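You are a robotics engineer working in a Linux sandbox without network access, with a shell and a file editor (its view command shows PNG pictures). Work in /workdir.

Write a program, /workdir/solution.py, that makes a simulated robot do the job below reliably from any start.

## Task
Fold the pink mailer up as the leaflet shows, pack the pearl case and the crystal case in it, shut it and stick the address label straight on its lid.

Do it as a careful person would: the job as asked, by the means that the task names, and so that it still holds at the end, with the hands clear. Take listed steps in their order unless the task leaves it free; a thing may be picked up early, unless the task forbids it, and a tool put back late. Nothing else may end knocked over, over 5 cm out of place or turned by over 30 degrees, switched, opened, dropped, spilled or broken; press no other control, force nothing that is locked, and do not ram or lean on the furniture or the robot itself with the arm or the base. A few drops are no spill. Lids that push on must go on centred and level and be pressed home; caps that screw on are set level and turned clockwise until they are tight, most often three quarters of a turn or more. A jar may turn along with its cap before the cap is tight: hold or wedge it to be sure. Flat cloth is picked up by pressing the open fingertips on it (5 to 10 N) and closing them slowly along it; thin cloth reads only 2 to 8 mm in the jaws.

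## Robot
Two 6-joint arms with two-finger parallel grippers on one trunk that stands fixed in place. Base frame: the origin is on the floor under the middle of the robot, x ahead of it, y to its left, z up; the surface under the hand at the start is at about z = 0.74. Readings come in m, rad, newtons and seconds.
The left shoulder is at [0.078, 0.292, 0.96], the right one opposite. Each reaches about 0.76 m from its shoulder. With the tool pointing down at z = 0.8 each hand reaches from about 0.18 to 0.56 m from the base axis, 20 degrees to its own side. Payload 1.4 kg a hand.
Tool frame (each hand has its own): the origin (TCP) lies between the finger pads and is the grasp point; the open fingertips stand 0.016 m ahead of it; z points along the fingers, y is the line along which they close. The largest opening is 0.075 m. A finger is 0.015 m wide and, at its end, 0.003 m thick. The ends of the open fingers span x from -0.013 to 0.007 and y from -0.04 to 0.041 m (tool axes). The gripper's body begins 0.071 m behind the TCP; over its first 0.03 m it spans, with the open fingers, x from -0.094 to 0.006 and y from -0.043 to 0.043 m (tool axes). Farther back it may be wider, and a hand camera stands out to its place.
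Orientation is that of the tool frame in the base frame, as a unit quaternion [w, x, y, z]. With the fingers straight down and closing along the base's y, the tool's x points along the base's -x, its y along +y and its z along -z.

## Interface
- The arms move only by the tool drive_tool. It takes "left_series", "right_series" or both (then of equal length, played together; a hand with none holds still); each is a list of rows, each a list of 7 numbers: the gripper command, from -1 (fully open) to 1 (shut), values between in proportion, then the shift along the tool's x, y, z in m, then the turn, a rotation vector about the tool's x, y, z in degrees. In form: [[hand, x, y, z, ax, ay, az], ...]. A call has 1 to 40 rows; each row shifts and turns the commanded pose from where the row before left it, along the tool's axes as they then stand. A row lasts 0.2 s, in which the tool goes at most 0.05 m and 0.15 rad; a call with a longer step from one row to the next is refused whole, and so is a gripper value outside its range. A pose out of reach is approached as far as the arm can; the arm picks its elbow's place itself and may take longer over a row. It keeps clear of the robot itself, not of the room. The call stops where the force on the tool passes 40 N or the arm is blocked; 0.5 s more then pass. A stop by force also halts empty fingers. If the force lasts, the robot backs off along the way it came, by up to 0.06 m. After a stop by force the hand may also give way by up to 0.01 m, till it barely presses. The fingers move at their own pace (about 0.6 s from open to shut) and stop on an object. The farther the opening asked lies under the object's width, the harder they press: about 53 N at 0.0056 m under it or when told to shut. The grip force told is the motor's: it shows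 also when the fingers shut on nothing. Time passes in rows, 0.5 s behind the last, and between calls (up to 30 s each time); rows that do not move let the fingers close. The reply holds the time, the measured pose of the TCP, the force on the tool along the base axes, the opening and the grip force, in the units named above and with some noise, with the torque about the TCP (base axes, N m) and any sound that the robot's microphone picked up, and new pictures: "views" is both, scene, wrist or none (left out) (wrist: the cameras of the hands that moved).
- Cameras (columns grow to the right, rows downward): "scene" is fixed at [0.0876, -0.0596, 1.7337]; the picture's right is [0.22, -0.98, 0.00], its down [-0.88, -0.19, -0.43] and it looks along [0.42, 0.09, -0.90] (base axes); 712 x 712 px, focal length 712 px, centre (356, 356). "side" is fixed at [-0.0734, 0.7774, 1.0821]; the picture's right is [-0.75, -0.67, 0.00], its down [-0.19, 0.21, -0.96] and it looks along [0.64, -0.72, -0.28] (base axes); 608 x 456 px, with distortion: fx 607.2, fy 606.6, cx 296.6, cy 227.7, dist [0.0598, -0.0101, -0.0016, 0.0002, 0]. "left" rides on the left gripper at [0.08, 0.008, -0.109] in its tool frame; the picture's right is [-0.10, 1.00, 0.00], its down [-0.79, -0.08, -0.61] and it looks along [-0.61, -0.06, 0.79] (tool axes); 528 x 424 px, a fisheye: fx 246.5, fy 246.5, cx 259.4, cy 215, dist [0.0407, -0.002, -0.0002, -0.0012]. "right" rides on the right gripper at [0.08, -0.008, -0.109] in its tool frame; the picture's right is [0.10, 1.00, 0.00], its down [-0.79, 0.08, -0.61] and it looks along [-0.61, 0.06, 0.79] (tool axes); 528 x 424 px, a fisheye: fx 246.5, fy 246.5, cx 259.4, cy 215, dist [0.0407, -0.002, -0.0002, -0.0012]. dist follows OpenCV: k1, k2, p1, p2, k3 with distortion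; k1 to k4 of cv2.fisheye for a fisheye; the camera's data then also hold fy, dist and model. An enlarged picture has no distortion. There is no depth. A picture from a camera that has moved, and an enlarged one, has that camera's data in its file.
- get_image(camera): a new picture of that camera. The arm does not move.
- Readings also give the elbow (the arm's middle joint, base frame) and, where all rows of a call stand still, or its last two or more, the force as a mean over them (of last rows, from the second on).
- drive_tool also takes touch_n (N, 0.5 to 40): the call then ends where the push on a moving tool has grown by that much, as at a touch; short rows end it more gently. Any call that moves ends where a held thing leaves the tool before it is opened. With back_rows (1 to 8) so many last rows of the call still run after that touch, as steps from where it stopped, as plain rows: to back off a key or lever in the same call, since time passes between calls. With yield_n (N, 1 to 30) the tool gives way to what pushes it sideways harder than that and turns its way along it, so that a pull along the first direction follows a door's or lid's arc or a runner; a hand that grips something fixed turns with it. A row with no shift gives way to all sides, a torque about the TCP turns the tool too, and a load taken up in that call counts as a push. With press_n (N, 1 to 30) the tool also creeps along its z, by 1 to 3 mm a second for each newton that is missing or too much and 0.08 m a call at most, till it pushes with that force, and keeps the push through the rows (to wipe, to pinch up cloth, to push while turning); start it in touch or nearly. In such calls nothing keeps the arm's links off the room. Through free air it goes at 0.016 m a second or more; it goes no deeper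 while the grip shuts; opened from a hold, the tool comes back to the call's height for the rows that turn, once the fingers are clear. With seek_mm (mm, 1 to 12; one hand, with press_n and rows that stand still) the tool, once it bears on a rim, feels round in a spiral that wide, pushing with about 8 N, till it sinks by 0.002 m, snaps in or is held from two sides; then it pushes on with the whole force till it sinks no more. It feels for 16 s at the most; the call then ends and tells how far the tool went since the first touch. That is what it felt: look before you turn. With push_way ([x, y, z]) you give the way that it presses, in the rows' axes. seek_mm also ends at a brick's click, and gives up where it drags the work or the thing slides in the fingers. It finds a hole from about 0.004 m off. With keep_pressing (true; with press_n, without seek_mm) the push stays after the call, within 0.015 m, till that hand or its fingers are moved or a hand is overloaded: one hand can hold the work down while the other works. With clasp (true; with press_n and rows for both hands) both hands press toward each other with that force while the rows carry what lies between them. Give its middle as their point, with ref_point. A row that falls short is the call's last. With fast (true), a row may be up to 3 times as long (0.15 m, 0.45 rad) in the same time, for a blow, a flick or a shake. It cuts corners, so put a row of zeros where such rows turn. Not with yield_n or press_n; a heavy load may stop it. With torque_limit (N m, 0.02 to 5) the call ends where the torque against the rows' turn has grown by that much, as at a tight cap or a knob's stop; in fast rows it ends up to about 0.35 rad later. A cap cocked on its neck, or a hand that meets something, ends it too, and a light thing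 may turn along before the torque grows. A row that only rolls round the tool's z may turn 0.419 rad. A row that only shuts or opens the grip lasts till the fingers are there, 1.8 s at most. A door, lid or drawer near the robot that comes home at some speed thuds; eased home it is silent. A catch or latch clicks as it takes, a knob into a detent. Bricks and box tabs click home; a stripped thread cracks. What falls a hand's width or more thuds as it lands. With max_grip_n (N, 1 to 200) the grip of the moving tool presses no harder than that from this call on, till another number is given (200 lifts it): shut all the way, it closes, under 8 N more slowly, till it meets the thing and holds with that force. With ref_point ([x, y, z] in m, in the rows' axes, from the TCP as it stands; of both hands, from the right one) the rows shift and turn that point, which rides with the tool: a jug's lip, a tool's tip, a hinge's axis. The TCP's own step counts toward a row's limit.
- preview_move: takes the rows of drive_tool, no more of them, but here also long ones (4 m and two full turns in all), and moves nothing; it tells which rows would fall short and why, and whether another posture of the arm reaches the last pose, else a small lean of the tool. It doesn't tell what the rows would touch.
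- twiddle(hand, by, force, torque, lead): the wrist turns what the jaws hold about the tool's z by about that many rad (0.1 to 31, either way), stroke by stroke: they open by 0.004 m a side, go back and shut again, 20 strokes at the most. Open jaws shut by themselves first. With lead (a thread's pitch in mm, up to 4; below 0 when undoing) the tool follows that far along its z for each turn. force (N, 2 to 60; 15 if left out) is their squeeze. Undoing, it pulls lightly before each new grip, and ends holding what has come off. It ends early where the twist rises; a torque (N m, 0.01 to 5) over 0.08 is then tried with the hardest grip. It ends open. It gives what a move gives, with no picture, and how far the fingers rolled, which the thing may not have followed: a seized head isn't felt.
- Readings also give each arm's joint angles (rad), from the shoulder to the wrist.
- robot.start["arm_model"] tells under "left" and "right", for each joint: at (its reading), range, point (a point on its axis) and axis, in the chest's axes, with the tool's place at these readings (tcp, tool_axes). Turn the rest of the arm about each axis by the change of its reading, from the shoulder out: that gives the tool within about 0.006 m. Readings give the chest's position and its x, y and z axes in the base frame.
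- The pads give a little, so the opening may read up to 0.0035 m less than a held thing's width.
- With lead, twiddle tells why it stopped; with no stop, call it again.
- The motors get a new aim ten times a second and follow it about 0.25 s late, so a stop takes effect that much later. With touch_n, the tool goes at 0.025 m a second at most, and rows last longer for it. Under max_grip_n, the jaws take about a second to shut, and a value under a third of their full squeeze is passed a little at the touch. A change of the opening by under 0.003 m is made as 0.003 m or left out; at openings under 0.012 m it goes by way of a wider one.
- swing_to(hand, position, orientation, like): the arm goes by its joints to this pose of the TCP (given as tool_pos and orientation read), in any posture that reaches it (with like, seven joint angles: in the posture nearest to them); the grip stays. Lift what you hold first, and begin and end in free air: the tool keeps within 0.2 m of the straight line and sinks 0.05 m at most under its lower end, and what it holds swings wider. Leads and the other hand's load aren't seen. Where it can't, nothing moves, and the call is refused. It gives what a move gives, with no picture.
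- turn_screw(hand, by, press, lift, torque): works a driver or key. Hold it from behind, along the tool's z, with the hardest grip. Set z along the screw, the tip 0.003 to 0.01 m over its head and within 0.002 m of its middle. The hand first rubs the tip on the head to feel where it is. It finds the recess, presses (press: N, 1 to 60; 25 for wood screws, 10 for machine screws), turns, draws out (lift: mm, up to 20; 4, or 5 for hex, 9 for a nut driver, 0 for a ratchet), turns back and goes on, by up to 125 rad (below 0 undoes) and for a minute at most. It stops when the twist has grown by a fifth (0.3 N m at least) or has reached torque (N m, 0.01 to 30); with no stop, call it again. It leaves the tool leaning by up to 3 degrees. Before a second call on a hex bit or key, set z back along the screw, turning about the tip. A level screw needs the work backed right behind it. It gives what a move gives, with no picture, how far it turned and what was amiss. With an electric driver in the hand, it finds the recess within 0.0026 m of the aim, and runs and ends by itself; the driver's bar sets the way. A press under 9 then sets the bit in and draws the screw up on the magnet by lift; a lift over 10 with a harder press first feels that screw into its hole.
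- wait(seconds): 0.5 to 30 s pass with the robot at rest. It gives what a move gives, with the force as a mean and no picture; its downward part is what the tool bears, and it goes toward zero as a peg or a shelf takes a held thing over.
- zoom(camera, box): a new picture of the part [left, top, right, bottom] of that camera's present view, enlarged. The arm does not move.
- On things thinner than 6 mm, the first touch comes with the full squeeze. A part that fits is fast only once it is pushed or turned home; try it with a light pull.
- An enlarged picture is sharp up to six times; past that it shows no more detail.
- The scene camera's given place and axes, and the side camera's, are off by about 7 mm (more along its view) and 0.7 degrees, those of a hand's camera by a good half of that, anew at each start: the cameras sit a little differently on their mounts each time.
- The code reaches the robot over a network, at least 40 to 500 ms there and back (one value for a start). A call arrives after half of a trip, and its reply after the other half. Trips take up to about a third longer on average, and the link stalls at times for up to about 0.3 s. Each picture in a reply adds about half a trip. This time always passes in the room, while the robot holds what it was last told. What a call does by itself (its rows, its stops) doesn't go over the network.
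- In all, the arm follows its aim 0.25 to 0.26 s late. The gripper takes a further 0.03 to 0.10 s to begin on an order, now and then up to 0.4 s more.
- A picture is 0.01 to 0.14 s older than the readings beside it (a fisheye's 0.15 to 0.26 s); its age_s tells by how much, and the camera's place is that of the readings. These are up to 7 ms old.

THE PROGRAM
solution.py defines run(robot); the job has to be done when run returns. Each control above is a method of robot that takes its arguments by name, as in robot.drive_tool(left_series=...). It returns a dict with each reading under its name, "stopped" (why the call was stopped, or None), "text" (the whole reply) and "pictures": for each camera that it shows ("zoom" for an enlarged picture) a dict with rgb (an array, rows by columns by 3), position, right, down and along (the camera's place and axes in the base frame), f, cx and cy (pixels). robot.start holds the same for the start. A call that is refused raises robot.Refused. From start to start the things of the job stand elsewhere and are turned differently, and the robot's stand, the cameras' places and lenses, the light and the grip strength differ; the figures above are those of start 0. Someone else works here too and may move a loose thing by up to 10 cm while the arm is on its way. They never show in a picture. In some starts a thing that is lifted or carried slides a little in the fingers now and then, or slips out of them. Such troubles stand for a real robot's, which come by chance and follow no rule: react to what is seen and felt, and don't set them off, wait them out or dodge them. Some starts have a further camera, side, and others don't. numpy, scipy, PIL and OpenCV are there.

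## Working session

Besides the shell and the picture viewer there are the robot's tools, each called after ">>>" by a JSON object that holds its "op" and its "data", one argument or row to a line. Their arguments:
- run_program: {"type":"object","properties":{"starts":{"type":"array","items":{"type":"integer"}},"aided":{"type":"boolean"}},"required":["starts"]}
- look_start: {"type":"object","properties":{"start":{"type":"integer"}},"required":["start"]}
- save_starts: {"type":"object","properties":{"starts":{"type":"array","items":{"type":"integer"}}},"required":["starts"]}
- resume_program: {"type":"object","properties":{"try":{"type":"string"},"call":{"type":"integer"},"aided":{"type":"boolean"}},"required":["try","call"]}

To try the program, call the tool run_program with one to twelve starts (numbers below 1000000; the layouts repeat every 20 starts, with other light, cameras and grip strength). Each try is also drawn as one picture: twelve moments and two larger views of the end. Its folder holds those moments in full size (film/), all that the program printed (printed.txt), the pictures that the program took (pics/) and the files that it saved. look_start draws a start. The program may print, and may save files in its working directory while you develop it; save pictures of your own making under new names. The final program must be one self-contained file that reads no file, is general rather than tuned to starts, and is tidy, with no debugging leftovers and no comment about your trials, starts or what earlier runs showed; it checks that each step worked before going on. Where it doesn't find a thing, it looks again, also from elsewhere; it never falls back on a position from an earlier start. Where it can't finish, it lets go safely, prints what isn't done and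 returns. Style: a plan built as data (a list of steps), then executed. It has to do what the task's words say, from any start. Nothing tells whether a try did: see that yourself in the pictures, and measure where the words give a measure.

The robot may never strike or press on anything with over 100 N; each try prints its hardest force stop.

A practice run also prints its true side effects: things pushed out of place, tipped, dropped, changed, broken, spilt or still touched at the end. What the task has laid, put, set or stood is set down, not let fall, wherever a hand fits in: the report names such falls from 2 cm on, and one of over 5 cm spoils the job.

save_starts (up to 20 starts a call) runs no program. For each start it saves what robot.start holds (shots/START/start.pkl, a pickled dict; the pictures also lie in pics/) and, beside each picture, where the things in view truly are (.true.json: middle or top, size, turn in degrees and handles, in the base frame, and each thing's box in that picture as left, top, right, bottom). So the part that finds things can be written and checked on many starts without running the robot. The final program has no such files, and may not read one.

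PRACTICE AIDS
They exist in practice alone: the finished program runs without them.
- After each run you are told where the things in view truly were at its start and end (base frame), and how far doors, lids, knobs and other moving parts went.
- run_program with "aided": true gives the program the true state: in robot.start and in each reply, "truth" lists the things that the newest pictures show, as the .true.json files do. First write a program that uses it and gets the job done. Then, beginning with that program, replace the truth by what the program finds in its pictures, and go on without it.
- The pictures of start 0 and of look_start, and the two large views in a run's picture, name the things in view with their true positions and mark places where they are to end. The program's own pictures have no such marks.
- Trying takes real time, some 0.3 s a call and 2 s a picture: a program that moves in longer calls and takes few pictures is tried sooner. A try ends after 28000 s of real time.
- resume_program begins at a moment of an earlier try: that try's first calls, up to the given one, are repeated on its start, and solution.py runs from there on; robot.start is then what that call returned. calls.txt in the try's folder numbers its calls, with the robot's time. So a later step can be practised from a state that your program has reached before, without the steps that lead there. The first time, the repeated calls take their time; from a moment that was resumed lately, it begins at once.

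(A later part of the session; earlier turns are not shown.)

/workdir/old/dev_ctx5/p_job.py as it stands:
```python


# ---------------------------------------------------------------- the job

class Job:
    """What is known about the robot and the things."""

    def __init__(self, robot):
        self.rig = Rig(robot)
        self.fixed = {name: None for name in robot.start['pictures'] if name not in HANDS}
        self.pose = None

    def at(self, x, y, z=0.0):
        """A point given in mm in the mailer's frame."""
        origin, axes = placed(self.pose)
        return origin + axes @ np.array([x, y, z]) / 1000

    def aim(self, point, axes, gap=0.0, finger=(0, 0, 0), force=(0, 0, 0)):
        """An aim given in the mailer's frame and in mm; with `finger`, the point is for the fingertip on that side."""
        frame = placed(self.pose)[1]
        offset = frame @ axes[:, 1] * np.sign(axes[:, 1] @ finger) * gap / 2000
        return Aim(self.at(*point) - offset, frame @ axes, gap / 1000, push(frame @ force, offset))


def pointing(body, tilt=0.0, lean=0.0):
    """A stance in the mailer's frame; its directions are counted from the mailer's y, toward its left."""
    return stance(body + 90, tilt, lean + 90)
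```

```bash
cd /workdir/dev; cat p_job.py | head -330
```

```text
# ---------------------------------------------------------------- carrying moves out

TRAY_FLOOR = (0.16, 0.1, 0.02)     # where a case is clear of the wings and the tuck flap
AMPLE = 0.014       # more room than this is no better, m
STATIONS = np.array([(x, y, yaw) for x in np.arange(0.27, 0.45, 0.01) for y in np.arange(-0.14, 0.15, 0.02)
                     for yaw in range(-138, -47, 6)])
SPOTS = np.array([(x, y, 0) for x in np.arange(0.25, 0.66, 0.025) for y in np.arange(-0.55, 0.56, 0.025)])
AROUND = np.mgrid[-0.27:0.271:0.005, -0.27:0.271:0.005].reshape(2, -1).T
BEARINGS = [(0, 0, 0), (60, 0, 0), (-70, 0, 0), (0, 20, 180), (0, 15, 90), (-70, 15, 0)]    # body, tilt and lean of a left hand that slides things
FOLLOWING = 0.62    # the share of the fingertips' way that a thing under them follows
POSTS = [(0.35, 0.25, 0), (0.30, 0.42, 70), (0.42, 0.19, 0), (0.30, 0.17, -50)]    # where the left hand looks round from: x, y, body
DETOURS = list(product((0, -0.07, -0.15, 0.06), (0, 0.08, 0.16), (0, 0.05, 0.11)))


def rehearse(moves, before=()):
    """The fingertip poses that moves lead each hand through, thinned out: tips, axes and gaps."""
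    last, kept = dict(before), {}
    for move in moves:
        for i, one in enumerate(move.aims, 1):
            one = last[move.hand] = completed(one, last.get(move.hand, one))
            poses = kept.setdefault(move.hand, [])
            least = 0.002 if i == len(move.aims) else 0.01
            if all(np.linalg.norm(one.tip - p.tip) + 0.1 * np.linalg.norm(one.axes - p.axes) + abs(one.gap - p.gap) > least for p in poses):
                poses.append(one)
    return {hand: [np.array(column) for column in list(zip(*poses))[:3]] for hand, poses in kept.items()}


def moved(one, pose):
    """An aim of a thing's own frame in the base frame."""
    origin, axes = placed(pose)
    changes = {'tip': lambda v: origin + axes @ v, 'axes': lambda v: axes @ v, 'push': lambda v: np.r_[axes @ v[:3], axes @ v[3:]]}
    return one._replace(**{key: change(getattr(one, key)) for key, change in changes.items() if getattr(one, key) is not None})


class Job:
    """What is known about the things, and the means to move among them."""

    def __init__(self, robot):
        self.rig = Rig(robot)
        self.poses = {}
        self.angles = dict.fromkeys(list(PANELS)[1:], 0.0)
        self.packed = set()
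        self.room = None
        self.busy = {}      # the hands that touch something, with their last aims in that thing's frame
        self.carried = {}   # what each hand carries
        self.pinch = None

    def fingertip(self, hand):
        """Where a hand is in the mailer's frame."""
        origin, axes = placed(self.poses['mailer'])
        return axes.T @ (self.rig.where(hand)[0] - origin)

    def blocks(self, but=None):
        """The cases that lie on the table."""
        return {name: Block(self.poses[name], size) for name, size in CASES.items()
                if name not in (but, *self.packed, *self.carried.values())}

    def state(self):
        return np.r_[self.poses['mailer'], [self.angles[name] for name in CREASES]]

    def card(self):
        return cKDTree(in_room(self.poses['mailer'], card_points(self.angles)))

    def lookout(self, hand):
        return Aim(np.array([0.35, np.clip(self.poses['mailer'][1], -0.1, 0.1) + SIGN[hand] * 0.25, 0.94]), DOWN,
                   0.0 if hand in self.carried else OPENING)

    def leeway(self, hand, tips, axes, gaps, blocks=(), card=None):
        """By how much (m) each of these poses of a hand is within reach and clear of everything."""
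        arm = self.rig.arms[hand]
        postures = arm.read_at(tips, axes)
        balls = hull(tips, axes, gaps)
        clear = np.fmin(self.room.clearance(balls), from_blocks(BEAM[:1], hull(*arm.pose(postures), gaps))) - 0.005
        clear = np.minimum(clear, from_blocks(blocks, balls))
        if card:
            clear = np.minimum(clear, card.query(balls, distance_upper_bound=0.08)[0])
        ends = balls[..., FINGERTIPS, :]
        footing = np.where(ends[..., 2] < TABLE + 0.008, on_map(self.room.top, ends) - 0.006, 1.0)
        return np.min([(clear - BALLS).min(-1), footing.min(-1), 0.25 * (arm.margin(postures) - 0.04)], 0)

    def slack(self, aims, poses, blocks=(), card=None):
        """The least leeway of rehearsed aims, for each pose of the thing that they are meant for."""
        turns = placed(poses)[1][:, None]
        return np.min([self.leeway(hand, in_room(poses, tips), turns @ axes, gaps, blocks, card).min(1)
                       for hand, (tips, axes, gaps) in aims.items()], 0)

    def perform(self, moves, thing='mailer'):
        for verb, hand, aims, options in (move for move in moves if move.verb != 'spare'):
            for one in aims:
                self.busy[hand] = completed(one, self.busy.get(hand, one))
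            arguments = [hand, [moved(one, self.poses[thing]) for one in aims]] if hand else []
            getattr(self, verb)(*arguments, **options)

    def swing(self, hand, goal, rest=0):
        """Take the freest of many ways to the goal."""
        rig, card, blocks, other = self.rig, self.card(), self.blocks().values(), self.rig.aim[OTHER[hand]]
        rig.correct(hand, -rig.arms[hand].shift)
        tips, axes = rig.arms[hand].arc(rig.aim[hand][:2], goal[:2], 0.04)
        if np.isnan(tips).any():
            raise Trouble(f'a pose lies out of the {hand} arm\'s reach')
        bump = np.sin(np.linspace(0, np.pi, len(tips) + 1)[1:, None])
        ways = np.array([tips + np.minimum(steep * bump, 1) * detour * [1, SIGN[hand], 1] for steep in (2, 1) for detour in DETOURS])
        turns = np.broadcast_to(axes, ways.shape + (3,))
        room = np.minimum(self.leeway(hand, ways, turns, goal.gap, blocks, card),
                          apart(rig.arms, {hand: (ways, turns, goal.gap), OTHER[hand]: other[:3]}) - 0.02)
        if hand in self.carried:
            room = np.minimum(room, card.query(ways, distance_upper_bound=0.08)[0] - 0.04)
        best = np.argmin((np.clip(AMPLE - room, 0, None) ** 2).sum(1) + 2e-4 * np.abs(ways - tips).max(1).sum(1))
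        log_way(hand, room[best], best)
        way = [Aim(tip, turned, goal.gap, FREE) for tip, turned in zip(ways[best], axes)]
        rig.travel({hand: way[(len(way) - 1) % 2::2]}, rest=rest, carrying=hand in self.carried)

    def withdraw(self, hand):
        if hand not in self.busy and np.linalg.norm(self.rig.aim[hand].tip - self.lookout(hand).tip) > 0.05:
            self.swing(hand, self.lookout(hand), rest=2)

    def approach(self, hand, aims, by):
        self.withdraw(OTHER[hand])
        self.swing(hand, aims[0], rest=2)
        if by:
            self.glance(hand, by)

    def play(self, ways, **options):
        stop = self.rig.play(ways, carrying=bool(self.carried.keys() & ways.keys()), **options)
        if stop:
            raise Trouble(f'a hand was stopped: {stop}')

    def go(self, hand, aims, settle=False, **options):
        self.play({hand: aims}, **options)
        if settle:
            self.rig.settle(hand)

    def leave(self, hand, aims, **options):
        self.carried.pop(hand, None)
        if aims:
            self.go(hand, aims, **options)
        self.busy.pop(hand, None)
        self.swing(hand, self.lookout(hand), rest=2)

    def hold(self, seconds):
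        self.rig.call('wait', seconds=seconds)

    def holds(self, hand, width):
        return abs(self.rig.gap(hand) + 0.002 - width) < 0.005

    def held(self, hand, _, name, width):
        if not self.holds(hand, width):
            raise Trouble(f'the {name} is not in the fingers')
        self.carried[hand] = name

    def recover(self):
        """Let go of whatever the hands touch, but not of the label, and draw them back."""
        for hand in sorted(self.busy, key=self.rig.gap, reverse=True):
            now, arm = self.rig.aim[hand], self.rig.arms[hand]
            gap = 0.0 if self.carried.get(hand) == 'label' else min(max(self.rig.gap(hand), now.gap) + 0.012, OPENING)
            ways = now.tip + np.array([(0.045, 0.035), (0.045, 0), (0, 0.035), (0.015, 0)]) @ [UP, -now.axes[:, 2]]
            clear = ways[np.argmax(arm.margin(arm.read_at(ways, np.array([now.axes] * 4))) > 0.01)]
            self.rig.play({hand: [Aim(push=FREE), Aim(gap=gap, rows=3), Aim(clear)]}, step=0.015, max_grip_n=200 if gap else 30)
            if gap:
                self.carried.pop(hand, None)
            del self.busy[hand]
            self.withdraw(hand)

    # ------------------------------------------------------------ looking

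    def glance(self, hand, name):
        """Check from close by that a thing is still in its place, and learn how far the hand is off there."""
        view, pose, tip = self.rig.see(hand), self.poses[name], self.rig.aim[hand].tip
        if name == 'mailer':
            edges, kind = card_edges([view], self.state()), OF_CARD
        elif name == 'label':
            edges, kind = label_edges([view], pose, FEEDER[2]), OF_LABEL
        else:
            edges, kind = case_edges([view], name, pose, self.state()), OF_BLOCK
        shift, share = seeming_shift(view, edges[0], kind, tip)
        log_glance(self, hand, name, view, shift, share)
        if share < 0.35 or np.linalg.norm(shift) > 0.008:
            raise Trouble(f'the {name} is not where it was')
        self.rig.correct(hand, -shift)

    def close_views(self):
        """What the free hands' cameras and the fixed ones show of the mailer."""
        free = [hand for hand in HANDS if hand not in self.busy]
        for hand in free:
            self.withdraw(hand)
        points = in_room(self.poses['mailer'], card_points(self.angles, True))
        return [view for view in [self.rig.see(hand) for hand in free] + [self.rig.see(name, points, 20) for name in self.rig.fixed] if view]

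    def look_round(self):
        """More and more views of the whole table, from one post after another."""
        free, views = [hand for hand in HANDS if hand not in self.busy], []
        for x, y, body in POSTS:
            posts = {hand: self.lookout(hand)._replace(tip=np.array([x, SIGN[hand] * y, 0.98]), axes=stance(SIGN[hand] * body, 10, 180)) for hand in free}
            self.rig.travel({hand: self.rig.direct(hand, post) for hand, post in posts.items()}, rest=2)
            views += [self.rig.see(name) for name in (*free, *self.rig.fixed)]
            yield views

    def look(self, bent=None):
        """Find the mailer anew; `bent` tells which creases should have changed, and to what."""
        bent, before, pose = bent or {}, dict(self.angles), self.poses['mailer']
        raised = [name for name in CREASES if name in bent or abs(before[name]) > 4]
        self.angles.update(bent)
        for views in chain([self.close_views()], self.look_round()):
            fits = [find_card(views[-6:], pose, self.angles, bent)]
            if fits[0][2] < 0.68:
                fits += [find_card(views[-6:], start, before, raised) for start in (pose, pink_middle(views, pose, before))]
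            found, angles, share = max(fits, key=lambda fit: fit[2])
            log_look(self, views[-6:], bent, found, angles, share)
            if share > 0.58:
                self.poses['mailer'], self.angles = found, angles
                return views
        raise Trouble('the mailer is not to be seen')

    def locate(self, *names, least=1):
        """Find cases or the label anew, from at least so many posts."""
        missing = set(names)
        for count, views in enumerate(self.look_round(), 1):
            for name in sorted(missing) if count >= least else ():
                pose, share = find_label(views) if name == 'label' else find_case(views, name, self.state())
                log_locate(self, views, name, pose, share)
                if share > (0.7 if count < len(POSTS) else 0.5):
                    self.poses[name] = pose
                    missing.remove(name)
            if not missing:
                return views
        raise Trouble(f'the {missing.pop()} is not to be seen')

    # ------------------------------------------------------------ making room for a step

    def lying(self, poses, blocks=()):
        """By how much the mailer, folded as it is, would keep clear of things and on the table at these poses."""
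        points = card_points(self.angles)
        points = in_room(poses, points[np.unique((points / 0.02).round(), axis=0, return_index=True)[1]])
        base = in_room(poses, card_points({}, True)[:4])
        clear = np.minimum(self.room.clearance(points), from_blocks(blocks, points))
        return np.minimum(clear.min(-1) - 0.002, on_map(self.room.top, base).min(-1) + 0.015)

    def rating(self, aims, poses, blocks=()):
        rating = self.lying(poses, blocks)
        fit = rating > min(-0.005, np.median(rating))
        if fit.any():
            rating[fit] = np.minimum(rating[fit], self.slack(aims, poses[fit], blocks))
        return np.where(fit, np.minimum(rating, AMPLE), -1.0)

    def route(self, goal):
        """Poses that lead the mailer to the goal, bulging as far as it takes to pass things by."""
        start, middle = self.poses['mailer'], np.array([[0, 0.043, 0]])
        spin = wrap(goal[2] - start[2])
        ends = in_room(np.array([start, goal]), middle)[:, 0]
        t = np.linspace(0, 1, int(max(abs(spin) / 5, np.linalg.norm(ends[1] - ends[0]) / 0.012)) + 3)[:, None]
        turned = start * UP + t * spin * UP
        straight = turned + ends[0] + t * (ends[1] - ends[0]) - in_room(turned, middle)[:, 0]
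        bulges = np.array([(x, y, 0) for x in np.arange(-0.08, 0.09, 0.02) for y in np.arange(-0.08, 0.09, 0.02)])
        routes = straight + np.sin(np.pi * t) * bulges[:, None]
        cost = (np.clip(0.01 - self.lying(routes), 0, None) ** 2).mean(1) + 2e-4 * np.linalg.norm(bulges, axis=1)
        return routes[cost.argmin()]

    def make_room(self, moves):
        """Shift the mailer, and any case that is in the way, till the moves can be made."""
        aims = rehearse(moves, self.busy)
        for _ in range(16):
            here, blocks = self.poses['mailer'], self.blocks()
            if self.rating(aims, here[None], blocks.values())[0] >= 0:
                return
            poses = np.vstack([STATIONS, here])
            far = np.abs(np.c_[poses[:, :2] - here[:2], poses[:, 1], wrap(poses[:, 2] + 90)]) @ [0.02, 0.02, 0.03, 0.0002]
            rating = self.rating(aims, poses, blocks.values())
            if not self.busy and (rating - far).max() < 0.75 * AMPLE - far.min():
                rating = np.maximum(rating, self.rating(aims, poses) - 0.25 * AMPLE)
            goal = poses[np.argmax(rating - far)]
            log('  room', here.round(3), '->', goal.round(3), f'rating {rating[np.argmax(rating - far)] * 1000:.0f}')
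            if self.rating(aims, goal[None])[0] < 0:
                break
            route = self.route(goal)
            swept = np.vstack([in_room(route, card_points(self.angles)).reshape(-1, 3)] + [
                hull(in_room(goal, tips), placed(goal)[1] @ axes, gaps).reshape(-1, 3) for tips, axes, gaps in aims.values()])
            crowding = [name for name, block in blocks.items() if from_blocks([block], swept).min() < 0.012]
            if crowding and not self.busy:
                self.stow(crowding, swept)
            else:
                self.shift(route)
            self.look()
        raise Trouble('there is no room to work on the mailer')

    def shift(self, route):
        """Take the mailer along the route, or along its first part: by its front wall if that stands free."""
        if self.busy:
            return self.tow(route)
        reach = {hand: np.cumprod(self.slack(rehearse(take_front(self, hand)), route) > 0).sum() for hand in HANDS}
        hand, shut = max(reach, key=reach.get), self.angles['lid'] > 45
        if shut or self.angles['front'] < 70 or reach[hand] < 3:
            return self.drag('mailer', route, card_points(self.angles) + CARD / 2 * UP, 0.0545 if shut else CARD)
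        self.perform(take_front(self, hand))
        self.tow(route[:reach[hand]])
        self.perform(release_front(self, hand))

    def tow(self, route):
        """Lead the mailer along the route with the hand that holds it."""
        (hand, grip), = self.busy.items()
        self.go(hand, [moved(grip._replace(push=FREE), pose) for pose in route] + [moved(grip, route[-1])], step=0.008, rest=2)
        self.poses['mailer'] = route[-1]

    def strokes(self, name, route, points, height):
        """For each hand, ways to bear on a thing's level top while it goes along the route: (steps that work, tips, axes)."""
        top = cKDTree(points[np.abs(points[:, 2] - height) < 0.003, :2])
        off = cKDTree(AROUND[top.query(AROUND)[0] > 0.007])
        raised = cKDTree(np.vstack([points[points[:, 2] > height + 0.004], UP]))
        spots = top.data[np.unique((top.data / 0.025).round(), axis=0, return_index=True)[1]]
        way = [np.c_[spots, np.full(len(spots), height)]]
        for a, b in zip(route, route[1:]):
            way.append(way[-1] + (in_room(b, way[-1]) - in_room(a, way[-1])) @ placed(b)[1] * (1 / FOLLOWING - 1))
        tips, (origins, turns) = in_room(route, way), placed(route)
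        gone = np.linalg.norm(tips - tips[0], axis=-1)
        footing = np.minimum(off.query(np.array(way)[..., :2])[0] - 0.014 - 0.1 * gone, 0.12 - gone)
        strokes = {hand: [] for hand in HANDS}
        for hand, (body, tilt, lean) in product(set(HANDS) - set(self.carried), BEARINGS):
            axes = stance(SIGN[hand] * body, tilt, SIGN[hand] * lean)
            ends = tips + 0.005 * np.sin(np.radians(tilt)) * UP
            balls = (hull(ends, axes, 0.014) - origins[:, None, None]) @ turns[:, None]
            rooms = [self.leeway(hand, ends + over * UP, np.broadcast_to(axes, ends.shape + (3,)), 0.014, self.blocks(name).values())
                     for over in (0, 0.07)] + [footing, (raised.query(balls, distance_upper_bound=0.06)[0] - BALLS).min(-1) - 0.004]
            steps = np.cumprod(np.min(rooms, 0) > 0, 0).sum(0)
            strokes[hand] += [(count, ends[:, i], axes) for i, count in enumerate(steps) if count > 2]
        return strokes

    def drag(self, name, route, points, height):
        """Slide a thing along the first part of the route under the fingertips: of both hands if they can, for one cannot turn it."""
        strokes = self.strokes(name, route, points, height)
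```

```bash
cd /workdir/dev; sed -n 331,570p p_job.py; cat y_dev.py
```

```text
        teams = [(0.01 * one[0], {hand: one}) for hand in HANDS for one in strokes[hand]]
        teams += [(min(a[0], b[0]) + 25 * min(np.linalg.norm(a[1][0] - b[1][0]), 0.24), {'left': a, 'right': b})
                  for a in strokes['left'] for b in strokes['right'] if a[1][0, 1] > b[1][0, 1] + 0.09]
        for _, team in sorted(teams, key=lambda team: -team[0]):
            count = min(steps for steps, _, _ in team.values())
            poses = {hand: (tips[:count], np.array([axes] * count), 0.014) for hand, (_, tips, axes) in team.items()}
            if len(team) == 1 or apart(self.rig.arms, poses).min() > 0.02:
                break
        else:
            raise Trouble(f'no hand can slide the {name}')
        log('  drag', name, count, 'of', len(route), [(h, t[0].round(2), a[0][:, 0].round(1)) for h, (t, a, _) in poses.items()])

        def over(hand, i, height, force=0, pull=0, rows=1):
            tips, axes, gap = poses[hand]
            return Aim(tips[i] + height * UP, axes[i], gap, push(pull * unit(tips[i] - tips[i - 1]) - force * UP), rows)

        for hand in team:
            self.swing(hand, over(hand, 0, 0.07))
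        self.busy.update(dict.fromkeys(team))
        self.play({h: [over(h, 0, 0.005), over(h, 0, 0, rows=2), over(h, 0, 0, 5.5)] for h in team}, rest=1)
        self.play({h: [over(h, i, 0, 5.5, 3.3) for i in range(1, count)] for h in team}, step=0.012, rest=2)
        self.poses[name] = route[count - 1]
        self.play({h: [over(h, -1, 0, 3), over(h, -1, 0), over(h, -1, 0.07)] for h in team})
        for hand in team:
            self.leave(hand, [])

    # ------------------------------------------------------------ moving the cases

    def ways_to_take(self, name, candidates):
        """Those of the grips by which the case can be taken, each with its leeway."""
        pose, blocks, card = self.poses[name][None], self.blocks(name).values(), self.card()
        rated = [(self.slack(rehearse(take(name, grip, 2)), pose, blocks, card)[0], grip) for grip in candidates]
        return [(min(room, AMPLE), grip) for room, grip in rated if room > 0]

    def carry(self, name, grip, goal, floor=0):
        """Take a case to the goal, or back to where it was if it cannot be set down there."""
        start = self.poses[name]
        try:
            self.perform(take(name, grip), name)
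            self.poses[name] = goal
            self.perform(put(name, grip, floor), name)
        except Trouble:
            if grip.hand in self.carried and self.holds(grip.hand, grip.width / 1000):
                self.poses[name] = start
                self.play({grip.hand: [Aim(np.r_[self.rig.aim[grip.hand].tip[:2], TABLE + CARRY / 1000], push=FREE)]})
                self.perform(put(name, grip), name)
            self.carried.clear()
            raise

    def stow(self, names, swept):
        """Set one of these cases down well away from the swept points, where it will be easy to pack."""
        self.locate(*names)
        away = cKDTree(swept[swept[:, 2] < TABLE + 0.06, :2]).query(SPOTS[:, :2])[0]
        for name in names:
            blocks, free = self.blocks(name).values(), self.bare(name)
            merit = np.minimum(away, 0.14) - 0.15 * np.linalg.norm(SPOTS[:, :2] - self.poses[name][:2], axis=1)
            spots = SPOTS[np.argsort(-np.where((free > 0.055) & (away > 0.055), merit, -1))[:30]]
            goals = (spots[:, None] + np.arange(0, 180, 20)[:, None] * UP).reshape(-1, 3)
            handy = np.max([self.slack(rehearse(take(name, grip)), goals, blocks) for grip in grips(name, [PACKING_LEAN])], 0)
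            for _, grip in sorted(self.ways_to_take(name, grips(name, (20, 35, 5, 50, -15), True)), key=lambda way: -way[0]):
                both = np.concatenate([goals, goals + 180 * UP])
                room = np.minimum(self.slack(rehearse(put(name, grip)), both, blocks), np.tile(handy, 2))
                if room.max() > 0.005:
                    goal = both[np.argmax(np.minimum(room, AMPLE) - 0.0003 * np.tile(np.arange(len(goals)) // 9, 2))]
                    log('  stow', name, self.poses[name].round(3), grip, goal.round(3))
                    return self.carry(name, grip, goal)
        self.fetch(names[0])

    def bare(self, name):
        """How much bare table there is round each spot, if this case is not counted."""
        places = SPOTS + TABLE * UP
        return np.min([on_map(self.room.top, places), self.room.clearance(places), from_blocks(self.blocks(name).values(), places) - 0.02], 0)

    def fetch(self, name):
        """Slide a case that no hand can take to the nearest spot where one can."""
        start, blocks, card = self.poses[name], self.blocks(name).values(), self.card()
        goals = SPOTS[(self.bare(name) > 0.045) & (card.query(SPOTS + TABLE * UP)[0] > 0.05)] + start * UP
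        room = np.max([self.slack(rehearse(take(name, grip, 2)), goals, blocks, card) for grip in grips(name, (35, 5))], 0)
        goal = goals[np.argmax(np.minimum(room, AMPLE) - 0.15 * np.linalg.norm(goals - start, axis=1))]
        length, width, height = CASES[name]
        top = AROUND[(np.abs(AROUND) < [length / 2, width / 2]).all(1)]
        self.drag(name, np.linspace(start, goal, 12), np.c_[top, np.full(len(top), height)], height)


# ---------------------------------------------------------------- the steps; each one checks that it has worked

def measure(job):
    job.poses['mailer'] = calibrate(job.rig)


def survey(job):
    views = job.locate('label', *CASES, least=3)
    job.room = Room(views, job.poses['mailer'], Block(feeder_pose(job.poses['label']), FEEDER))
    job.look()


def bend(job, wanted, moves, *arguments):
    """Make the moves unless the creases are at the wanted angles already: {crease: (least, usual, most)}."""
    def amiss():
        return [name for name, (least, _, most) in wanted.items() if not least <= job.angles[name] <= most]

    if amiss():
        job.make_room(moves(job, *arguments))
        job.perform(moves(job, *arguments))
        job.look({name: usual for name, (_, usual, _) in wanted.items()})
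    for name in amiss():
        raise Trouble(f'the {name} stands at {job.angles[name]:.0f} degrees')


def pack(job, name, place):
    """Take a case and set it down on the tray's floor, `place` mm right of the middle."""
    def in_tray(grip):
        return np.r_[in_room(job.poses['mailer'], [(place / 1000, 0.004, 0)])[0, :2], job.poses['mailer'][2] + 90 - grip.body]

    for _ in range(5):
        job.locate(name)
        corners = in_room(job.poses[name], [(x, y, 0) for x in (-0.5, 0.5) for y in (-0.5, 0.5)] * np.array(CASES[name]))
        if from_blocks([Block(job.poses['mailer'], TRAY_FLOOR, -0.01)], corners).max() < 0:
            return job.packed.add(name)
        job.make_room([go('left', *[aim((place, 4, z), pointing(0, PACKING_LEAN, 180), 55) for z in (7, CARRY)])])
        ways = [(min(room, job.slack(rehearse(put(name, grip, 1.6)), in_tray(grip)[None])[0]), grip)
                for room, grip in job.ways_to_take(name, grips(name, [PACKING_LEAN]))]
        room, grip = max(ways, default=(0, None))
        log('  pack', name, room, grip)
        if room > 0:
            job.carry(name, grip, in_tray(grip), 1.6)
        else:
            job.stow([name], job.card().data)
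        job.look()
    raise Trouble(f'the {name} is not in the mailer')


def peel_label(job):
    job.locate('label')
    job.room.feeder = Block(feeder_pose(job.poses['label']), np.subtract(FEEDER, 0.014))     # now the fingers have to come close to it
    for pinch in PINCHES:
        if job.slack(rehearse(peel(pinch)), job.poses['label'][None])[0] > 0 and job.rating(rehearse(stick(pinch)), STATIONS).max() > 0.005:
            break
    else:
        raise Trouble('no hand can reach the label')
    log('  pinch', pinch)
    job.pinch = pinch
    job.make_room(stick(pinch))
    job.perform(peel(pinch), 'label')
    job.busy.clear()
    job.withdraw(pinch.hand)
    views = [job.rig.see(name) for name in (pinch.hand, *job.rig.fixed)]
    share = borne_out(views, label_edges(views, job.poses['label'], FEEDER[2]), OF_LABEL, 0.002)
    log('  note left on feeder', round(share, 2))
    if share > 0.5:
        job.carried.clear()
        raise Trouble('the label is still on its feeder')


def label_on_lid(job):
    """Where on the lid the label lies (mm)."""
    views, (origin, axes) = job.look(), placed(job.poses['mailer'])
    pose, share = fit_label(views, np.r_[(origin + axes @ np.r_[LABEL_AT, 0] / 1000)[:2], job.poses['mailer'][2]], LID_TOP / 1000)
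    log_case(job, views, 'label', (pose, share))
    if share < 0.4:
        raise Trouble('the label is not on the lid')
    return 1000 * (axes.T @ (placed(pose)[0] - origin))[:2]


def stick_label(job):
    if job.carried:
        job.make_room(stick(job.pinch))
        job.perform(stick(job.pinch))
    label_on_lid(job)


def smooth_label(job):
    middle = label_on_lid(job)
    job.make_room(smooth('left', middle))
    job.perform(smooth('left', middle))
    label_on_lid(job)


# ---------------------------------------------------------------- the plan

def locked(hand):
    return {f'{hand} {name}': (85, 89.7, 95) for name in ('outer', 'top', 'inner')} | {'back': (80, 89.4, 95)}


PLAN = [('measure the arms against the mailer', measure),
        ('look round', survey),
        *[(f'loosen the {h} inner wall', bend, {f'{h} inner': (13, 19, 180)}, flip, h, f'{h} inner', 0, 0, 50) for h in HANDS],
        *[step for h in HANDS for step in (
            (f'lift the {h} back ear', bend, {f'{h} back ear': (6.5, 10, 180)}, flip, h, f'{h} back ear', 72, 0, 33),
            (f'fold the {h} back ear', bend, {f'{h} back ear': (88, 98, 125)}, sweep, h, f'{h} back ear', 74, 0, 25, 163,
             (-SIDE[h] * 45, -20), pointing(0, 15, SIDE[h] * 90), 1.2))],
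        ('lift the front wall', bend, {'front': (8, 11, 180)}, flip, 'left', 'front', -60, -90, 32),
        ('raise the front wall', bend, {'front': (78, 87, 95)}, sweep, 'left', 'front', -60, -90, 12, 150, (55, 0), pointing(0, 32, -90), 3.5),
        *[(f'fold the {h} front ear', bend, {f'{h} front ear': (86, 98, 135)}, fold_front_ear, h) for h in HANDS[::-1]],
        ('lift the back wall', bend, {'back': (22, 32, 95)}, lift_back),
        ('lock the left side wall', bend, locked('left'), lock_left),
        ('lock the right side wall', bend, locked('right'), lock_right),
        ('pack the crystal case', pack, 'crystal case', 30),
        ('pack the pearl case', pack, 'pearl case', -30),
        *[(f'fold the {h} wing', bend, {f'{h} wing': (83, 91, 100)}, fold_wing, h) for h in HANDS[::-1]],
        ('fold the tuck flap', bend, {'tuck': (52, 62, 130)}, fold_tuck),
        ('shut the lid', bend, {'lid': (85, 90, 95)}, shut),
        ('peel the label off its feeder', peel_label),
        ('lay the label on the lid', stick_label),
        ('press the label on', smooth_label)]
TRIES = 5


def attempt(job, step, *arguments):
    """Carry a step out, afresh after each trouble. Returns the last trouble, or None if the step is done."""
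    for count in range(TRIES):
        try:
            if count and job.room:
                job.recover()
                job.look()
            return step(job, *arguments)
        except Trouble as trouble:
            log('  TROUBLE', trouble)
            last = trouble
    return last


def let_go(job):
    """Leave everything lying, with the hands clear."""
    job.recover()
    if job.carried:
        job.perform(put_back(job.pinch), 'label')


def run(robot):
    job = Job(robot)
    for done, (name, *step) in enumerate(PLAN):
        trouble = attempt(job, *step)
        if trouble:
            print(f'Could not {name}: {trouble}. Not done: ' + '; '.join(name for name, *_ in PLAN[done:]) + '.')
            attempt(job, let_go)
            return
    print('The mailer is folded, packed, shut and labelled.')

# ================================================================ dev harness
import pickle, os, traceback, sys, base64, zlib, time
np.set_printoptions(precision=4,suppress=True,linewidth=220)
_LOG=[None]; _P=[None]; DRY=globals().get('DRY'); VERB=[1]
def log(*a):
    if _LOG[0] is None: _LOG[0]=open('log.txt','a')
    print(f'[{_P[0].n if _P[0] else 0}]',*a,file=_LOG[0],flush=True)
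def pname(n): return n.replace('pink mailer ','').replace(' wall top',' top').replace(' wall','').replace('lid wing','wing').replace(' flap','').replace('pink ','')
class Proxy:
    def __init__(s,r,n=0): s.r=r; s.n=n; s.start=r.start; s.Refused=r.Refused; s.T={}; s.seen={}; s.eat(r.start)
    def eat(s,rep):
        for t in rep.get('truth',[]): s.T[pname(t['name'])]=t; s.seen[pname(t['name'])]=s.n
    def __getattr__(s,k):
        f=getattr(s.r,k)
        def g(**kw):
            s.n+=1; rep=f(**kw); s.eat(rep)
            extra=[l for l in rep['text'].split('\n') if l and not l.startswith(('left_','right_','time','chest','left joints','right joints','stops so far'))]
            if k=='drive_tool' and (extra or rep['stopped']): log('  !!',str(extra)[:200])
            return rep
        return g
def short(n): return ''.join(w[0] for w in n.split()) if n!='tuck' else 'tk'
def tpose(n): t=_P[0].T[n]; return np.array([*t['centre'][:2],t['yaw']],float)
def tang(since): return {n:t['now'] for n,t in _P[0].T.items() if 'now' in t and _P[0].seen[n]>=since}
def fa(A): return ' '.join(f'{short(n)}={a:.0f}' for n,a in sorted(A.items()) if abs(a)>1.5)
def both(job,tag=''):
    if 'mailer' not in job.poses: return
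    o,a=placed(job.poses['mailer']); m=_P[0].T.get('mailer'); out=[]; f=lambda v,n=0:','.join(f'{x:.{n}f}' for x in v)
    for h in [h for h in job.busy if job.busy[h]]:
        p,R=job.rig.where(h); out.append(f"{h[0].upper()} {f(a.T@(p-o)*1000)} e {f(a.T@(p-job.rig.aim[h].tip)*1000)} F {f(a.T@job.rig.force(h),1)} g{job.rig.gap(h)*1000:.0f}")
    ap=apart(job.rig.arms,{h:job.rig.aim[h][:3] for h in HANDS})
    log('    .',tag,' | '.join(out),f'apart {ap*1000:.0f}' if ap<0.03 else '','|',m and f"box {f(a.T@(np.array(m['centre'])-o)*1000)} {wrap(m['yaw']-job.poses['mailer'][2]):.0f} t{m['tilt']}",fa({n:a for n,a in tang(_P[0].n-1).items() if abs(a-SHOWN.get(n,0))>1.5 and not SHOWN.update({n:a})}))
_go=Job.go; SHOWN={}
def go_(s,h,aims,**k):
    try: _go(s,h,aims,**k)
    finally: both(s,h[0])
Job.go=go_
_see=Rig.see
def see_(s,name,*a,**k):
    v=_see(s,name,*a,**k)
    if v: v.call=_P[0].n; v.name=name
    return v
Rig.see=see_
def meta(v): return {k:x for k,x in v.__dict__.items() if k in('position','axes','focal','centre','model','dist','size','call','name')}
def record(kind,job,views,**more):
    A=tang(min([v.call for v in views]+[_P[0].n]))
    pickle.dump(dict(kind=kind,views=[meta(v) for v in views],pose=job.poses['mailer'],angles=dict(job.angles),tangles=A,truth={n:t for n,t in _P[0].T.items() if 'now' not in t},busy=list(job.busy),step=STEP[0],**more),open('looks.pkl','ab')); return A
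def terr(n,p,per=360):
    n={'label':'address label'}.get(n,n)
    if n not in _P[0].T or p is None: return '?'
    e=p-tpose(n); return f'{e[0]*1000:.0f},{e[1]*1000:.0f},{wrap(e[2],per):.1f}'
def log_look(s,views,bent,pose,A,q):
    T=record('look',s,views,bent=bent); d=pose-s.poses['mailer']
    log('  look',f'{pose[0]*1000:.0f},{pose[1]*1000:.0f},{pose[2]:.0f} d{d[0]*1000:.0f},{d[1]*1000:.0f},{d[2]:.0f} e{terr("mailer",pose)} q{q:.2f}',' '.join(f"{short(n)}={A[n]:.0f}"+(f"/{T[n]:.0f}" if abs(A[n]-T.get(n,A[n]))>2.5 else '') for n in A if n in bent or abs(A[n]-T.get(n,A[n]))>4 or abs(A[n]-s.angles[n])>6))
def log_glance(s,h,name,view,shift,q):
    record('glance',s,[view],name=name,at=s.poses[name],tip=s.rig.aim[h].tip)
    log('  g'+h[0].upper(),','.join(f'{x:.1f}' for x in placed(s.poses[name])[1].T@shift*1000),f'q{q:.2f}')
def log_locate(s,views,name,pose,q):
    record('locate',s,views,name=name); log('  at',name[:5],f'n{len(views)} e{terr(name,pose,360 if name=="label" else 180)} q{q:.2f}')
def log_case(s,views,name,fit):
    record('case',s,views,name=name,at=fit[0]); o,a=placed(s.poses['mailer']); p=a.T@(placed(fit[0])[0]-o)*1000
    log('  in',name[:5],f'{p[0]:.0f},{p[1]:.0f},{wrap(fit[0][2]-s.poses["mailer"][2],180):.1f} e{terr(name,fit[0],180)} q{fit[1]:.2f}')
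def log_way(h,room,best):
    if room.min()<min(0.002,room[0]-0.002,room[-1]-0.002): log('  note way',h[0],f'{room.min()*1000:.0f} at {room.argmin()}/{len(room)} ends {room[0]*1000:.0f} {room[-1]*1000:.0f} b{best}')
def dump(job,i):
    r=job.rig.robot; job.rig.robot=None
    d=job.__dict__|{'pinch':job.pinch and tuple(job.pinch),'busy':{h:tuple(a) for h,a in job.busy.items()},'room':job.room and {k:(tuple(v) if k=='feeder' else (v*1000).clip(-120,120).round().astype(np.int8)) for k,v in job.room.__dict__.items()},'rig':job.rig.__dict__|{'arms':{h:a.__dict__ for h,a in job.rig.arms.items()},'aim':{h:tuple(a) for h,a in job.rig.aim.items()},'lenses':{k:{a:b for a,b in v.__dict__.items() if a!='colours'}|{'rgb':None} for k,v in job.rig.lenses.items()}}}
    pickle.dump((d,i,r.n,r.T),open(f'ck_{i:02d}.pkl','wb')); job.rig.robot=r
def make(cls,d): o=cls.__new__(cls); o.__dict__.update(d); return o
def restore(d,robot):
    job=make(Job,d); job.pinch=job.pinch and Pinch(*job.pinch); job.rig=make(Rig,d['rig']); job.rig.arms={h:make(Arm,a) for h,a in d['rig']['arms'].items()}; job.rig.robot=robot
    job.rig.aim={h:Aim(*a) for h,a in job.rig.aim.items()}; job.busy={h:Aim(*a) for h,a in job.busy.items()}; job.rig.lenses={k:make(View,v) for k,v in job.rig.lenses.items()}
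    job.room=d['room'] and make(Room,{k:(Block(*v) if k=='feeder' else v/1000.) for k,v in d['room'].items()}); return job
STEP=[0]
def run(robot):
    first=0
    if RESUME:
        d,first,n,T=pickle.loads(zlib.decompress(base64.b64decode(RESUME))); _P[0]=robot=Proxy(robot,n); robot.seen=dict.fromkeys(T,0)|robot.seen; robot.T=T|robot.T; job=restore(d,robot)
    else:
        _P[0]=robot=Proxy(robot); job=Job(robot)
    try:
        for i,(name,fn,*args) in enumerate(PLAN):
            if i<first: continue
            if i>=STOP: break
            STEP[0]=i; log('=== step',i,name,f'cpu {time.process_time():.0f}'); ok=not attempt(job,fn,*args)
            if not ok: log('GIVEN UP'); attempt(job,let_go); return
            dump(job,i+1)
        log('END OK')
    except Exception:
        t=traceback.format_exc().split('\n'); log('Traceback',' < '.join(l.strip()[18:].split(', ',1)[-1] for l in t[::-1] if l.startswith('  File'))[:190],t[-2])
```

```bash
cd /workdir/dev; cat e_card.py g_room.py n_cases.py
```

```text
# ---------------------------------------------------------------- the mailer as hinged panels

def cut_panels():
    """Each panel's parent, a point on its crease, the way it runs from there when flat, and its outline (mm)."""
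    def band(half, near, far):
        return [(-half, near), (half, near), (half, far), (-half, far)]

    def both(half):
        return [tuple(p) for p in mirrored(half) * 1000]

    panels = {'base': (None, (0, 0), (0, 0), band(92, -52.4, 52.4)),
              'front': ('base', (0, -52.4), (0, -1), both(NOTCH + [(89.4, -106.3), (89.4, -52.4)])),
              'back': ('base', (0, 52.4), (0, 1), band(89.4, 52.4, 106.4)),
              'lid': ('back', (0, 106.4), (0, 1), band(82.4, 106.4, 207.3)),
              'tuck': ('lid', (0, 207.3), (0, 1), both(TUCK))}
    parts = [('front ear', 'front', 89.4, [(x, -y) for x, y in EAR]), ('back ear', 'back', 89.4, EAR),
             ('wing', 'lid', 82.4, WING), ('outer', 'base', 92, [(92, -53), (146.6, -53), (146.6, 53), (92, 53)]),
             ('top', 'outer', 146.6, [(146.6, -49.7), (152.4, -49.7), (152.4, 49.7), (146.6, 49.7)]),
             ('inner', 'top', 152.4, [(152.4, -49.7), (204.7, -46.6), (204.7, 46.6), (152.4, 49.7)])]
    for side, way in (('left', -1), ('right', 1)):
        for name, parent, crease, outline in parts:
            panels[f'{side} {name}'] = (parent if parent in panels else f'{side} {parent}', (way * crease, 0), (way, 0),
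                                        [(way * x, y) for x, y in outline])
    return panels


PANELS = cut_panels()
PIVOT = 0.8     # height of the creases' axes over the table, mm


def fold(angles):
    """Turn and shift (mm) that take each panel from the flat blank to its place at these crease angles."""
    moves = {'base': (np.eye(3), np.zeros(3))}
    for name, (parent, crease, way, _) in list(PANELS.items())[1:]:
        spin, point = turn(np.cross([*way, 0], UP), angles.get(name, 0.0)), np.array([*crease, PIVOT])
        axes, shift = moves[parent]
        moves[name] = (axes @ spin, axes @ (point - spin @ point) + shift)
    return moves


def on_panel(name, point, angles):
    """Where a point of the flat blank (mm) lies when it is folded."""
    axes, shift = fold(angles)[name]
    return axes @ point + shift


def cover_panels(step=9.0):
    """Points all over each panel of the flat blank (mm)."""
    covers = {}
    for name, (_, _, _, outline) in PANELS.items():
        outline = np.array(outline, np.float32)
        lines = [np.linspace(a, b, int((b - a) / step) + 2) for a, b in zip(outline.min(0), outline.max(0))]
        points = [p for p in np.stack(np.meshgrid(*lines), -1).reshape(-1, 2) if cv2.pointPolygonTest(outline, p.tolist(), True) > -0.1]
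        covers[name] = np.array([(*p, PIVOT) for p in points + list(outline)])
    return covers


COVERS = cover_panels()


def card_points(angles, outline=False):
    """Points on the folded card, or only its panels' corners, in the mailer's frame (m)."""
    parts = {name: COVERS[name][-len(PANELS[name][3]):] if outline else COVERS[name] for name in PANELS}
    return np.vstack([parts[name] @ axes.T + shift for name, (axes, shift) in fold(angles).items()]) / 1000


# ---------------------------------------------------------------- the room that the hands have

Block = namedtuple('Block', 'pose size foot', defaults=(0.0,))
BEAM = [Block((0.085, 0, 0), (0.17, 0.86, 0.085), 0.06), Block((0.0, 0, 0), (0.18, 0.3, 0.6))] + [
    Block((0.078, y, 0), (0.09, 0.1, 0.15), 0.14) for y in (-0.292, 0.292)]
HULL = np.array(  # balls that fill the hand: x, y, z from the fingertips' middle, radius (mm), and which finger they ride on
    [(85, 0, -134, 20, 0), (40, 0, -138, 9, 0), (-43, 0, -125, 30, 0), (-43, 0, -190, 34, 0)]
    + [(x, side * 35, z, 15, 0) for side in (-1, 1) for x, z in ((-3, -98), (-44, -98), (-84, -93))]
    + [(x, side * y, z, r, side) for side in (-1, 1) for x, y, z, r in (
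        (1, 1, -4, 5), (1, 3, -24, 7), (-20, 3, -24, 6), (-2, 7, -48, 11), (-44, 7, -52, 10), (-4, 14, -76, 15), (-82, 14, -78, 16))], float)
BALLS = HULL[:, 3] / 1000
FINGERTIPS = HULL[:, 2] > -10
LEAN_BACK = 0.4     # how far things that stand on the table give way per m of height; the leaflet leans back by more


def hull(tips, axes, gaps):
    """The middles of the hand's balls."""
    local = HULL[:, :3] / 1000 + np.asarray(gaps)[..., None, None] / 2 * HULL[:, 4:] * Y
    return tips[..., None, :] + local @ np.swapaxes(axes, -1, -2)


def apart(arms, poses):
    """How far the two hands and wrists are from each other at these poses: {hand: (tips, axes, gaps)}."""
    balls = []
    for hand, (tips, axes, gaps) in poses.items():
        (_, _, joint, wrist, _), _ = arms[hand].chain(arms[hand].posture(tips, axes))
        motor = unit(np.cross(wrist - joint, np.cross(UP, wrist - arms[hand].foot)))
        balls.append(np.concatenate([hull(tips, axes, gaps), np.stack([joint, wrist, wrist + 0.07 * motor], -2)], -2))
    radii = np.r_[BALLS, 0.038, 0.036, 0.036]
    gaps = np.linalg.norm(balls[0][..., None, :] - balls[1][..., None, :, :], axis=-1) - radii[:, None] - radii
    return np.nan_to_num(gaps, nan=1.0).min((-1, -2))


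def from_blocks(blocks, points):
    """How far points are from the nearest of these upright blocks; negative inside."""
    least = np.full(points.shape[:-1], 1.0)
    for pose, size, foot in blocks:
        origin, axes = placed(pose)
        out = np.abs((points - origin) @ axes - (foot + size[2] / 2) * UP) - np.array(size) / 2
        least = np.minimum(least, np.linalg.norm(np.maximum(out, 0), axis=-1) + np.minimum(out.max(-1), 0))
    return least


def depth_in(mask):
    """How far each cell of the map lies inside the mask; negative outside."""
    return (distance_transform_edt(mask) - distance_transform_edt(~mask)) * CELL


def on_map(chart, points):
    return map_coordinates(chart, np.moveaxis(points[..., :2] - GRID[0, 0, :2], -1, 0) / CELL, order=1, mode='nearest')


def disc(radius):
    return cv2.getStructuringElement(cv2.MORPH_ELLIPSE, (2 * int(radius / CELL) + 1,) * 2)


class Room:
    """A map of the bare table top, and the things on it that must not be touched."""

    def __init__(self, views, mailer, feeder):
        self.feeder = feeder
        bare = np.any([view.from_above(view.colours.wood) > 0.5 for view in views], 0).astype(np.uint8)
        bare = cv2.morphologyEx(bare, cv2.MORPH_OPEN, disc(0.005))
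        corners = (in_room(mailer, np.c_[OUTLINE, 0 * OUTLINE[:, 0]]) - GRID[0, 0])[:, 1::-1] / CELL
        blank = cv2.fillPoly(np.zeros_like(bare), [corners.round().astype(np.int32)], 1)
        _, parts = cv2.connectedComponents(bare | cv2.dilate(blank, disc(0.005)) | (from_blocks([feeder], GRID) < 0.02))
        top = cv2.morphologyEx((parts == parts[blank > 0][0]).astype(np.uint8), cv2.MORPH_CLOSE, disc(0.045)) > 0
        self.top = depth_in(top)
        self.open = depth_in(top | (GRID[..., 0] < 0.3))

    def clearance(self, points):
        """How far points are from the feeder, from the robot's body and from whatever else stands on the table."""
        return np.minimum(from_blocks(BEAM + [self.feeder], points), on_map(self.open, points) + LEAN_BACK * (points[..., 2] - TABLE))


# ---------------------------------------------------------------- the cases

Grip = namedtuple('Grip', 'hand body lean width')
PACKING_LEAN = 35
CARRY = 85      # height at which a case passes over the tray's walls, mm


def grips(name, leans, across_length=False):
    """Ways to hold a case by two sides, with the hand leaning along them."""
    length, width, _ = np.array(CASES[name]) * 1000
    bodies = {0: width, 180: width} | ({90: length, -90: length} if across_length and length < 60 else {})
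    return [Grip(hand, body, lean, size) for lean in leans for hand in HANDS for body, size in bodies.items()]


def on_case(grip, height, opened=None, force=0, rows=1):
    gap = 0 if opened is None else min(grip.width + opened, 75)
    return aim((0, 0, 5 + height), stance(grip.body, grip.lean, grip.body + 180), gap, force=-force * UP, rows=rows)


def take(name, grip, floor=0):
    yield approach(grip.hand, on_case(grip, floor + 70, 22), name)
    yield go(grip.hand, on_case(grip, floor + 18, 22), rest=1, settle=True)
    yield go(grip.hand, on_case(grip, floor, 22), rest=2)
    yield go(grip.hand, on_case(grip, floor), rest=3, max_grip_n=45)
    yield held(grip.hand, name, grip.width)
    yield go(grip.hand, on_case(grip, floor + 20), on_case(grip, CARRY), step=0.02)


def put(name, grip, floor=0):
    yield approach(grip.hand, on_case(grip, CARRY), 'mailer' if floor else None)
    yield go(grip.hand, on_case(grip, floor + 10), step=0.015, rest=1, settle=True)
    yield held(grip.hand, name, grip.width)
    yield go(grip.hand, on_case(grip, floor, rows=2), on_case(grip, floor, force=2), rest=2)
    yield leave(grip.hand, on_case(grip, floor), on_case(grip, floor, 9, rows=4), on_case(grip, floor + 20, 9), on_case(grip, 95, 9), step=0.02)


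# ---------------------------------------------------------------- the label

Pinch = namedtuple('Pinch', 'hand side tilt roll')      # the side that the gripper's body is on, and how the hand leans
PINCHES = [Pinch(hand, side, tilt, roll) for roll in (0, 20, 40, 60) for tilt in (35, 28, 22) for side in (1, -1) for hand in HANDS]
LID_TOP = 54.5
LABEL_AT = (20, 2.5)    # where the leaflet shows the label's middle on the lid, mm


def pinching(pinch, tilt):
    """The hand's axes with the label running out of the fingers along y and downward."""
    return pointing(pinch.side * 90, tilt, 180) @ turn(Y, pinch.roll)


def on_feeder(pinch, along, height, gap=0, rows=1):
    """An aim for the lower fingertip, from the label's overhanging end."""
    return aim((0, along - 500 * LABEL[1], 1000 * FEEDER[2] + height), pinching(pinch, pinch.tilt), gap, -Y, rows=rows)


def peel(pinch):
    """Scoop up the end that overhangs the feeder, and draw the label off."""
    def at(*how):
        return on_feeder(pinch, *how)

    def scooping(*stages, **options):
        return go(pinch.hand, *[at(8 + 7 * t, -12 + 14 * t, 30 * (1 - t), 2) for t in stages], step=0.005, rest=2, **options)

    yield approach(pinch.hand, at(-25, 30, 30), 'label')
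    yield go(pinch.hand, at(-8, -12, 30), rest=1, settle=True)
    yield go(pinch.hand, at(7.5, -12, 30), step=0.005, rest=2)
    yield scooping(0.15, 0.3, 0.45, 0.6)
    yield scooping(0.8, 1, max_grip_n=30)
    yield held(pinch.hand, 'label', 0)
    yield go(pinch.hand, at(19, 15), at(28, 35), at(35, 60), at(35, 90), step=0.005, rest=1)


def put_back(pinch):
    stages = [(35, 90), (35, 60), (28, 35), (19, 15), (15, 2), (15, 2, 10, 3), (0, 0, 10), (-8, 30, 10)]
    yield approach(pinch.hand, on_feeder(pinch, *stages[0]), None)
    yield leave(pinch.hand, *[on_feeder(pinch, *stage) for stage in stages], step=0.005)


def stick(pinch):
    """Lay the label down from its far end on, hold it there with the other hand and slip the fingers out."""
    hand, helper, reach = pinch.hand, OTHER[pinch.hand], 59.5

    def at(angle, gap=0, back=0, height=0, rows=1):
        end = np.array([LABEL_AT[0], LABEL_AT[1] + 33, LID_TOP])
        return aim(end + turn(X, -angle) @ (-reach * Y) - back * Y + height * UP, pinching(pinch, 50), gap, -Y, rows=rows)

    def pin(height, force=0, rows=1):
        axes = pointing(SIDE[helper] * 90, 30, -SIDE[helper] * 90)
        return aim((LABEL_AT[0], LABEL_AT[1] + 14, LID_TOP + height), axes, force=-force * UP, rows=rows)

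    yield approach(hand, at(43, height=45))
    yield go(hand, at(43, height=8), rest=1, settle=True)
    yield go(hand, at(40), step=0.005, rest=2)
    yield go(hand, *[at(a) for a in np.linspace(40, 5, 8)], step=0.005, rest=2)
    yield approach(helper, pin(60))
    yield go(helper, pin(6), rest=1)
    yield go(helper, pin(0), pin(0, 5), step=0.005, rest=2)
    yield go(hand, at(5, 10, rows=3), at(5, 10, 12, 1), at(5, 10, 30, 1), step=0.005, rest=1)
    yield leave(hand, at(5, 10, 45, 10), at(5, 10, 45, 60), step=0.01)
    yield leave(helper, pin(0), pin(60))


def smooth(hand, middle):
    """Press the label on all along."""
    def at(along, height, force=0, rows=1):
        return aim((middle[0], middle[1] + along, LID_TOP + height), pointing(0), 36, force=-force * UP, rows=rows)

    yield approach(hand, at(30, 60))
    for along in (30, 15, 0, -15, -30):
        yield go(hand, at(along, 8), at(along, 0), at(along, 0, 6, 2), Aim(rows=2), at(along, 0), at(along, 8), step=0.01)
    yield leave(hand, at(-30, 60))
```

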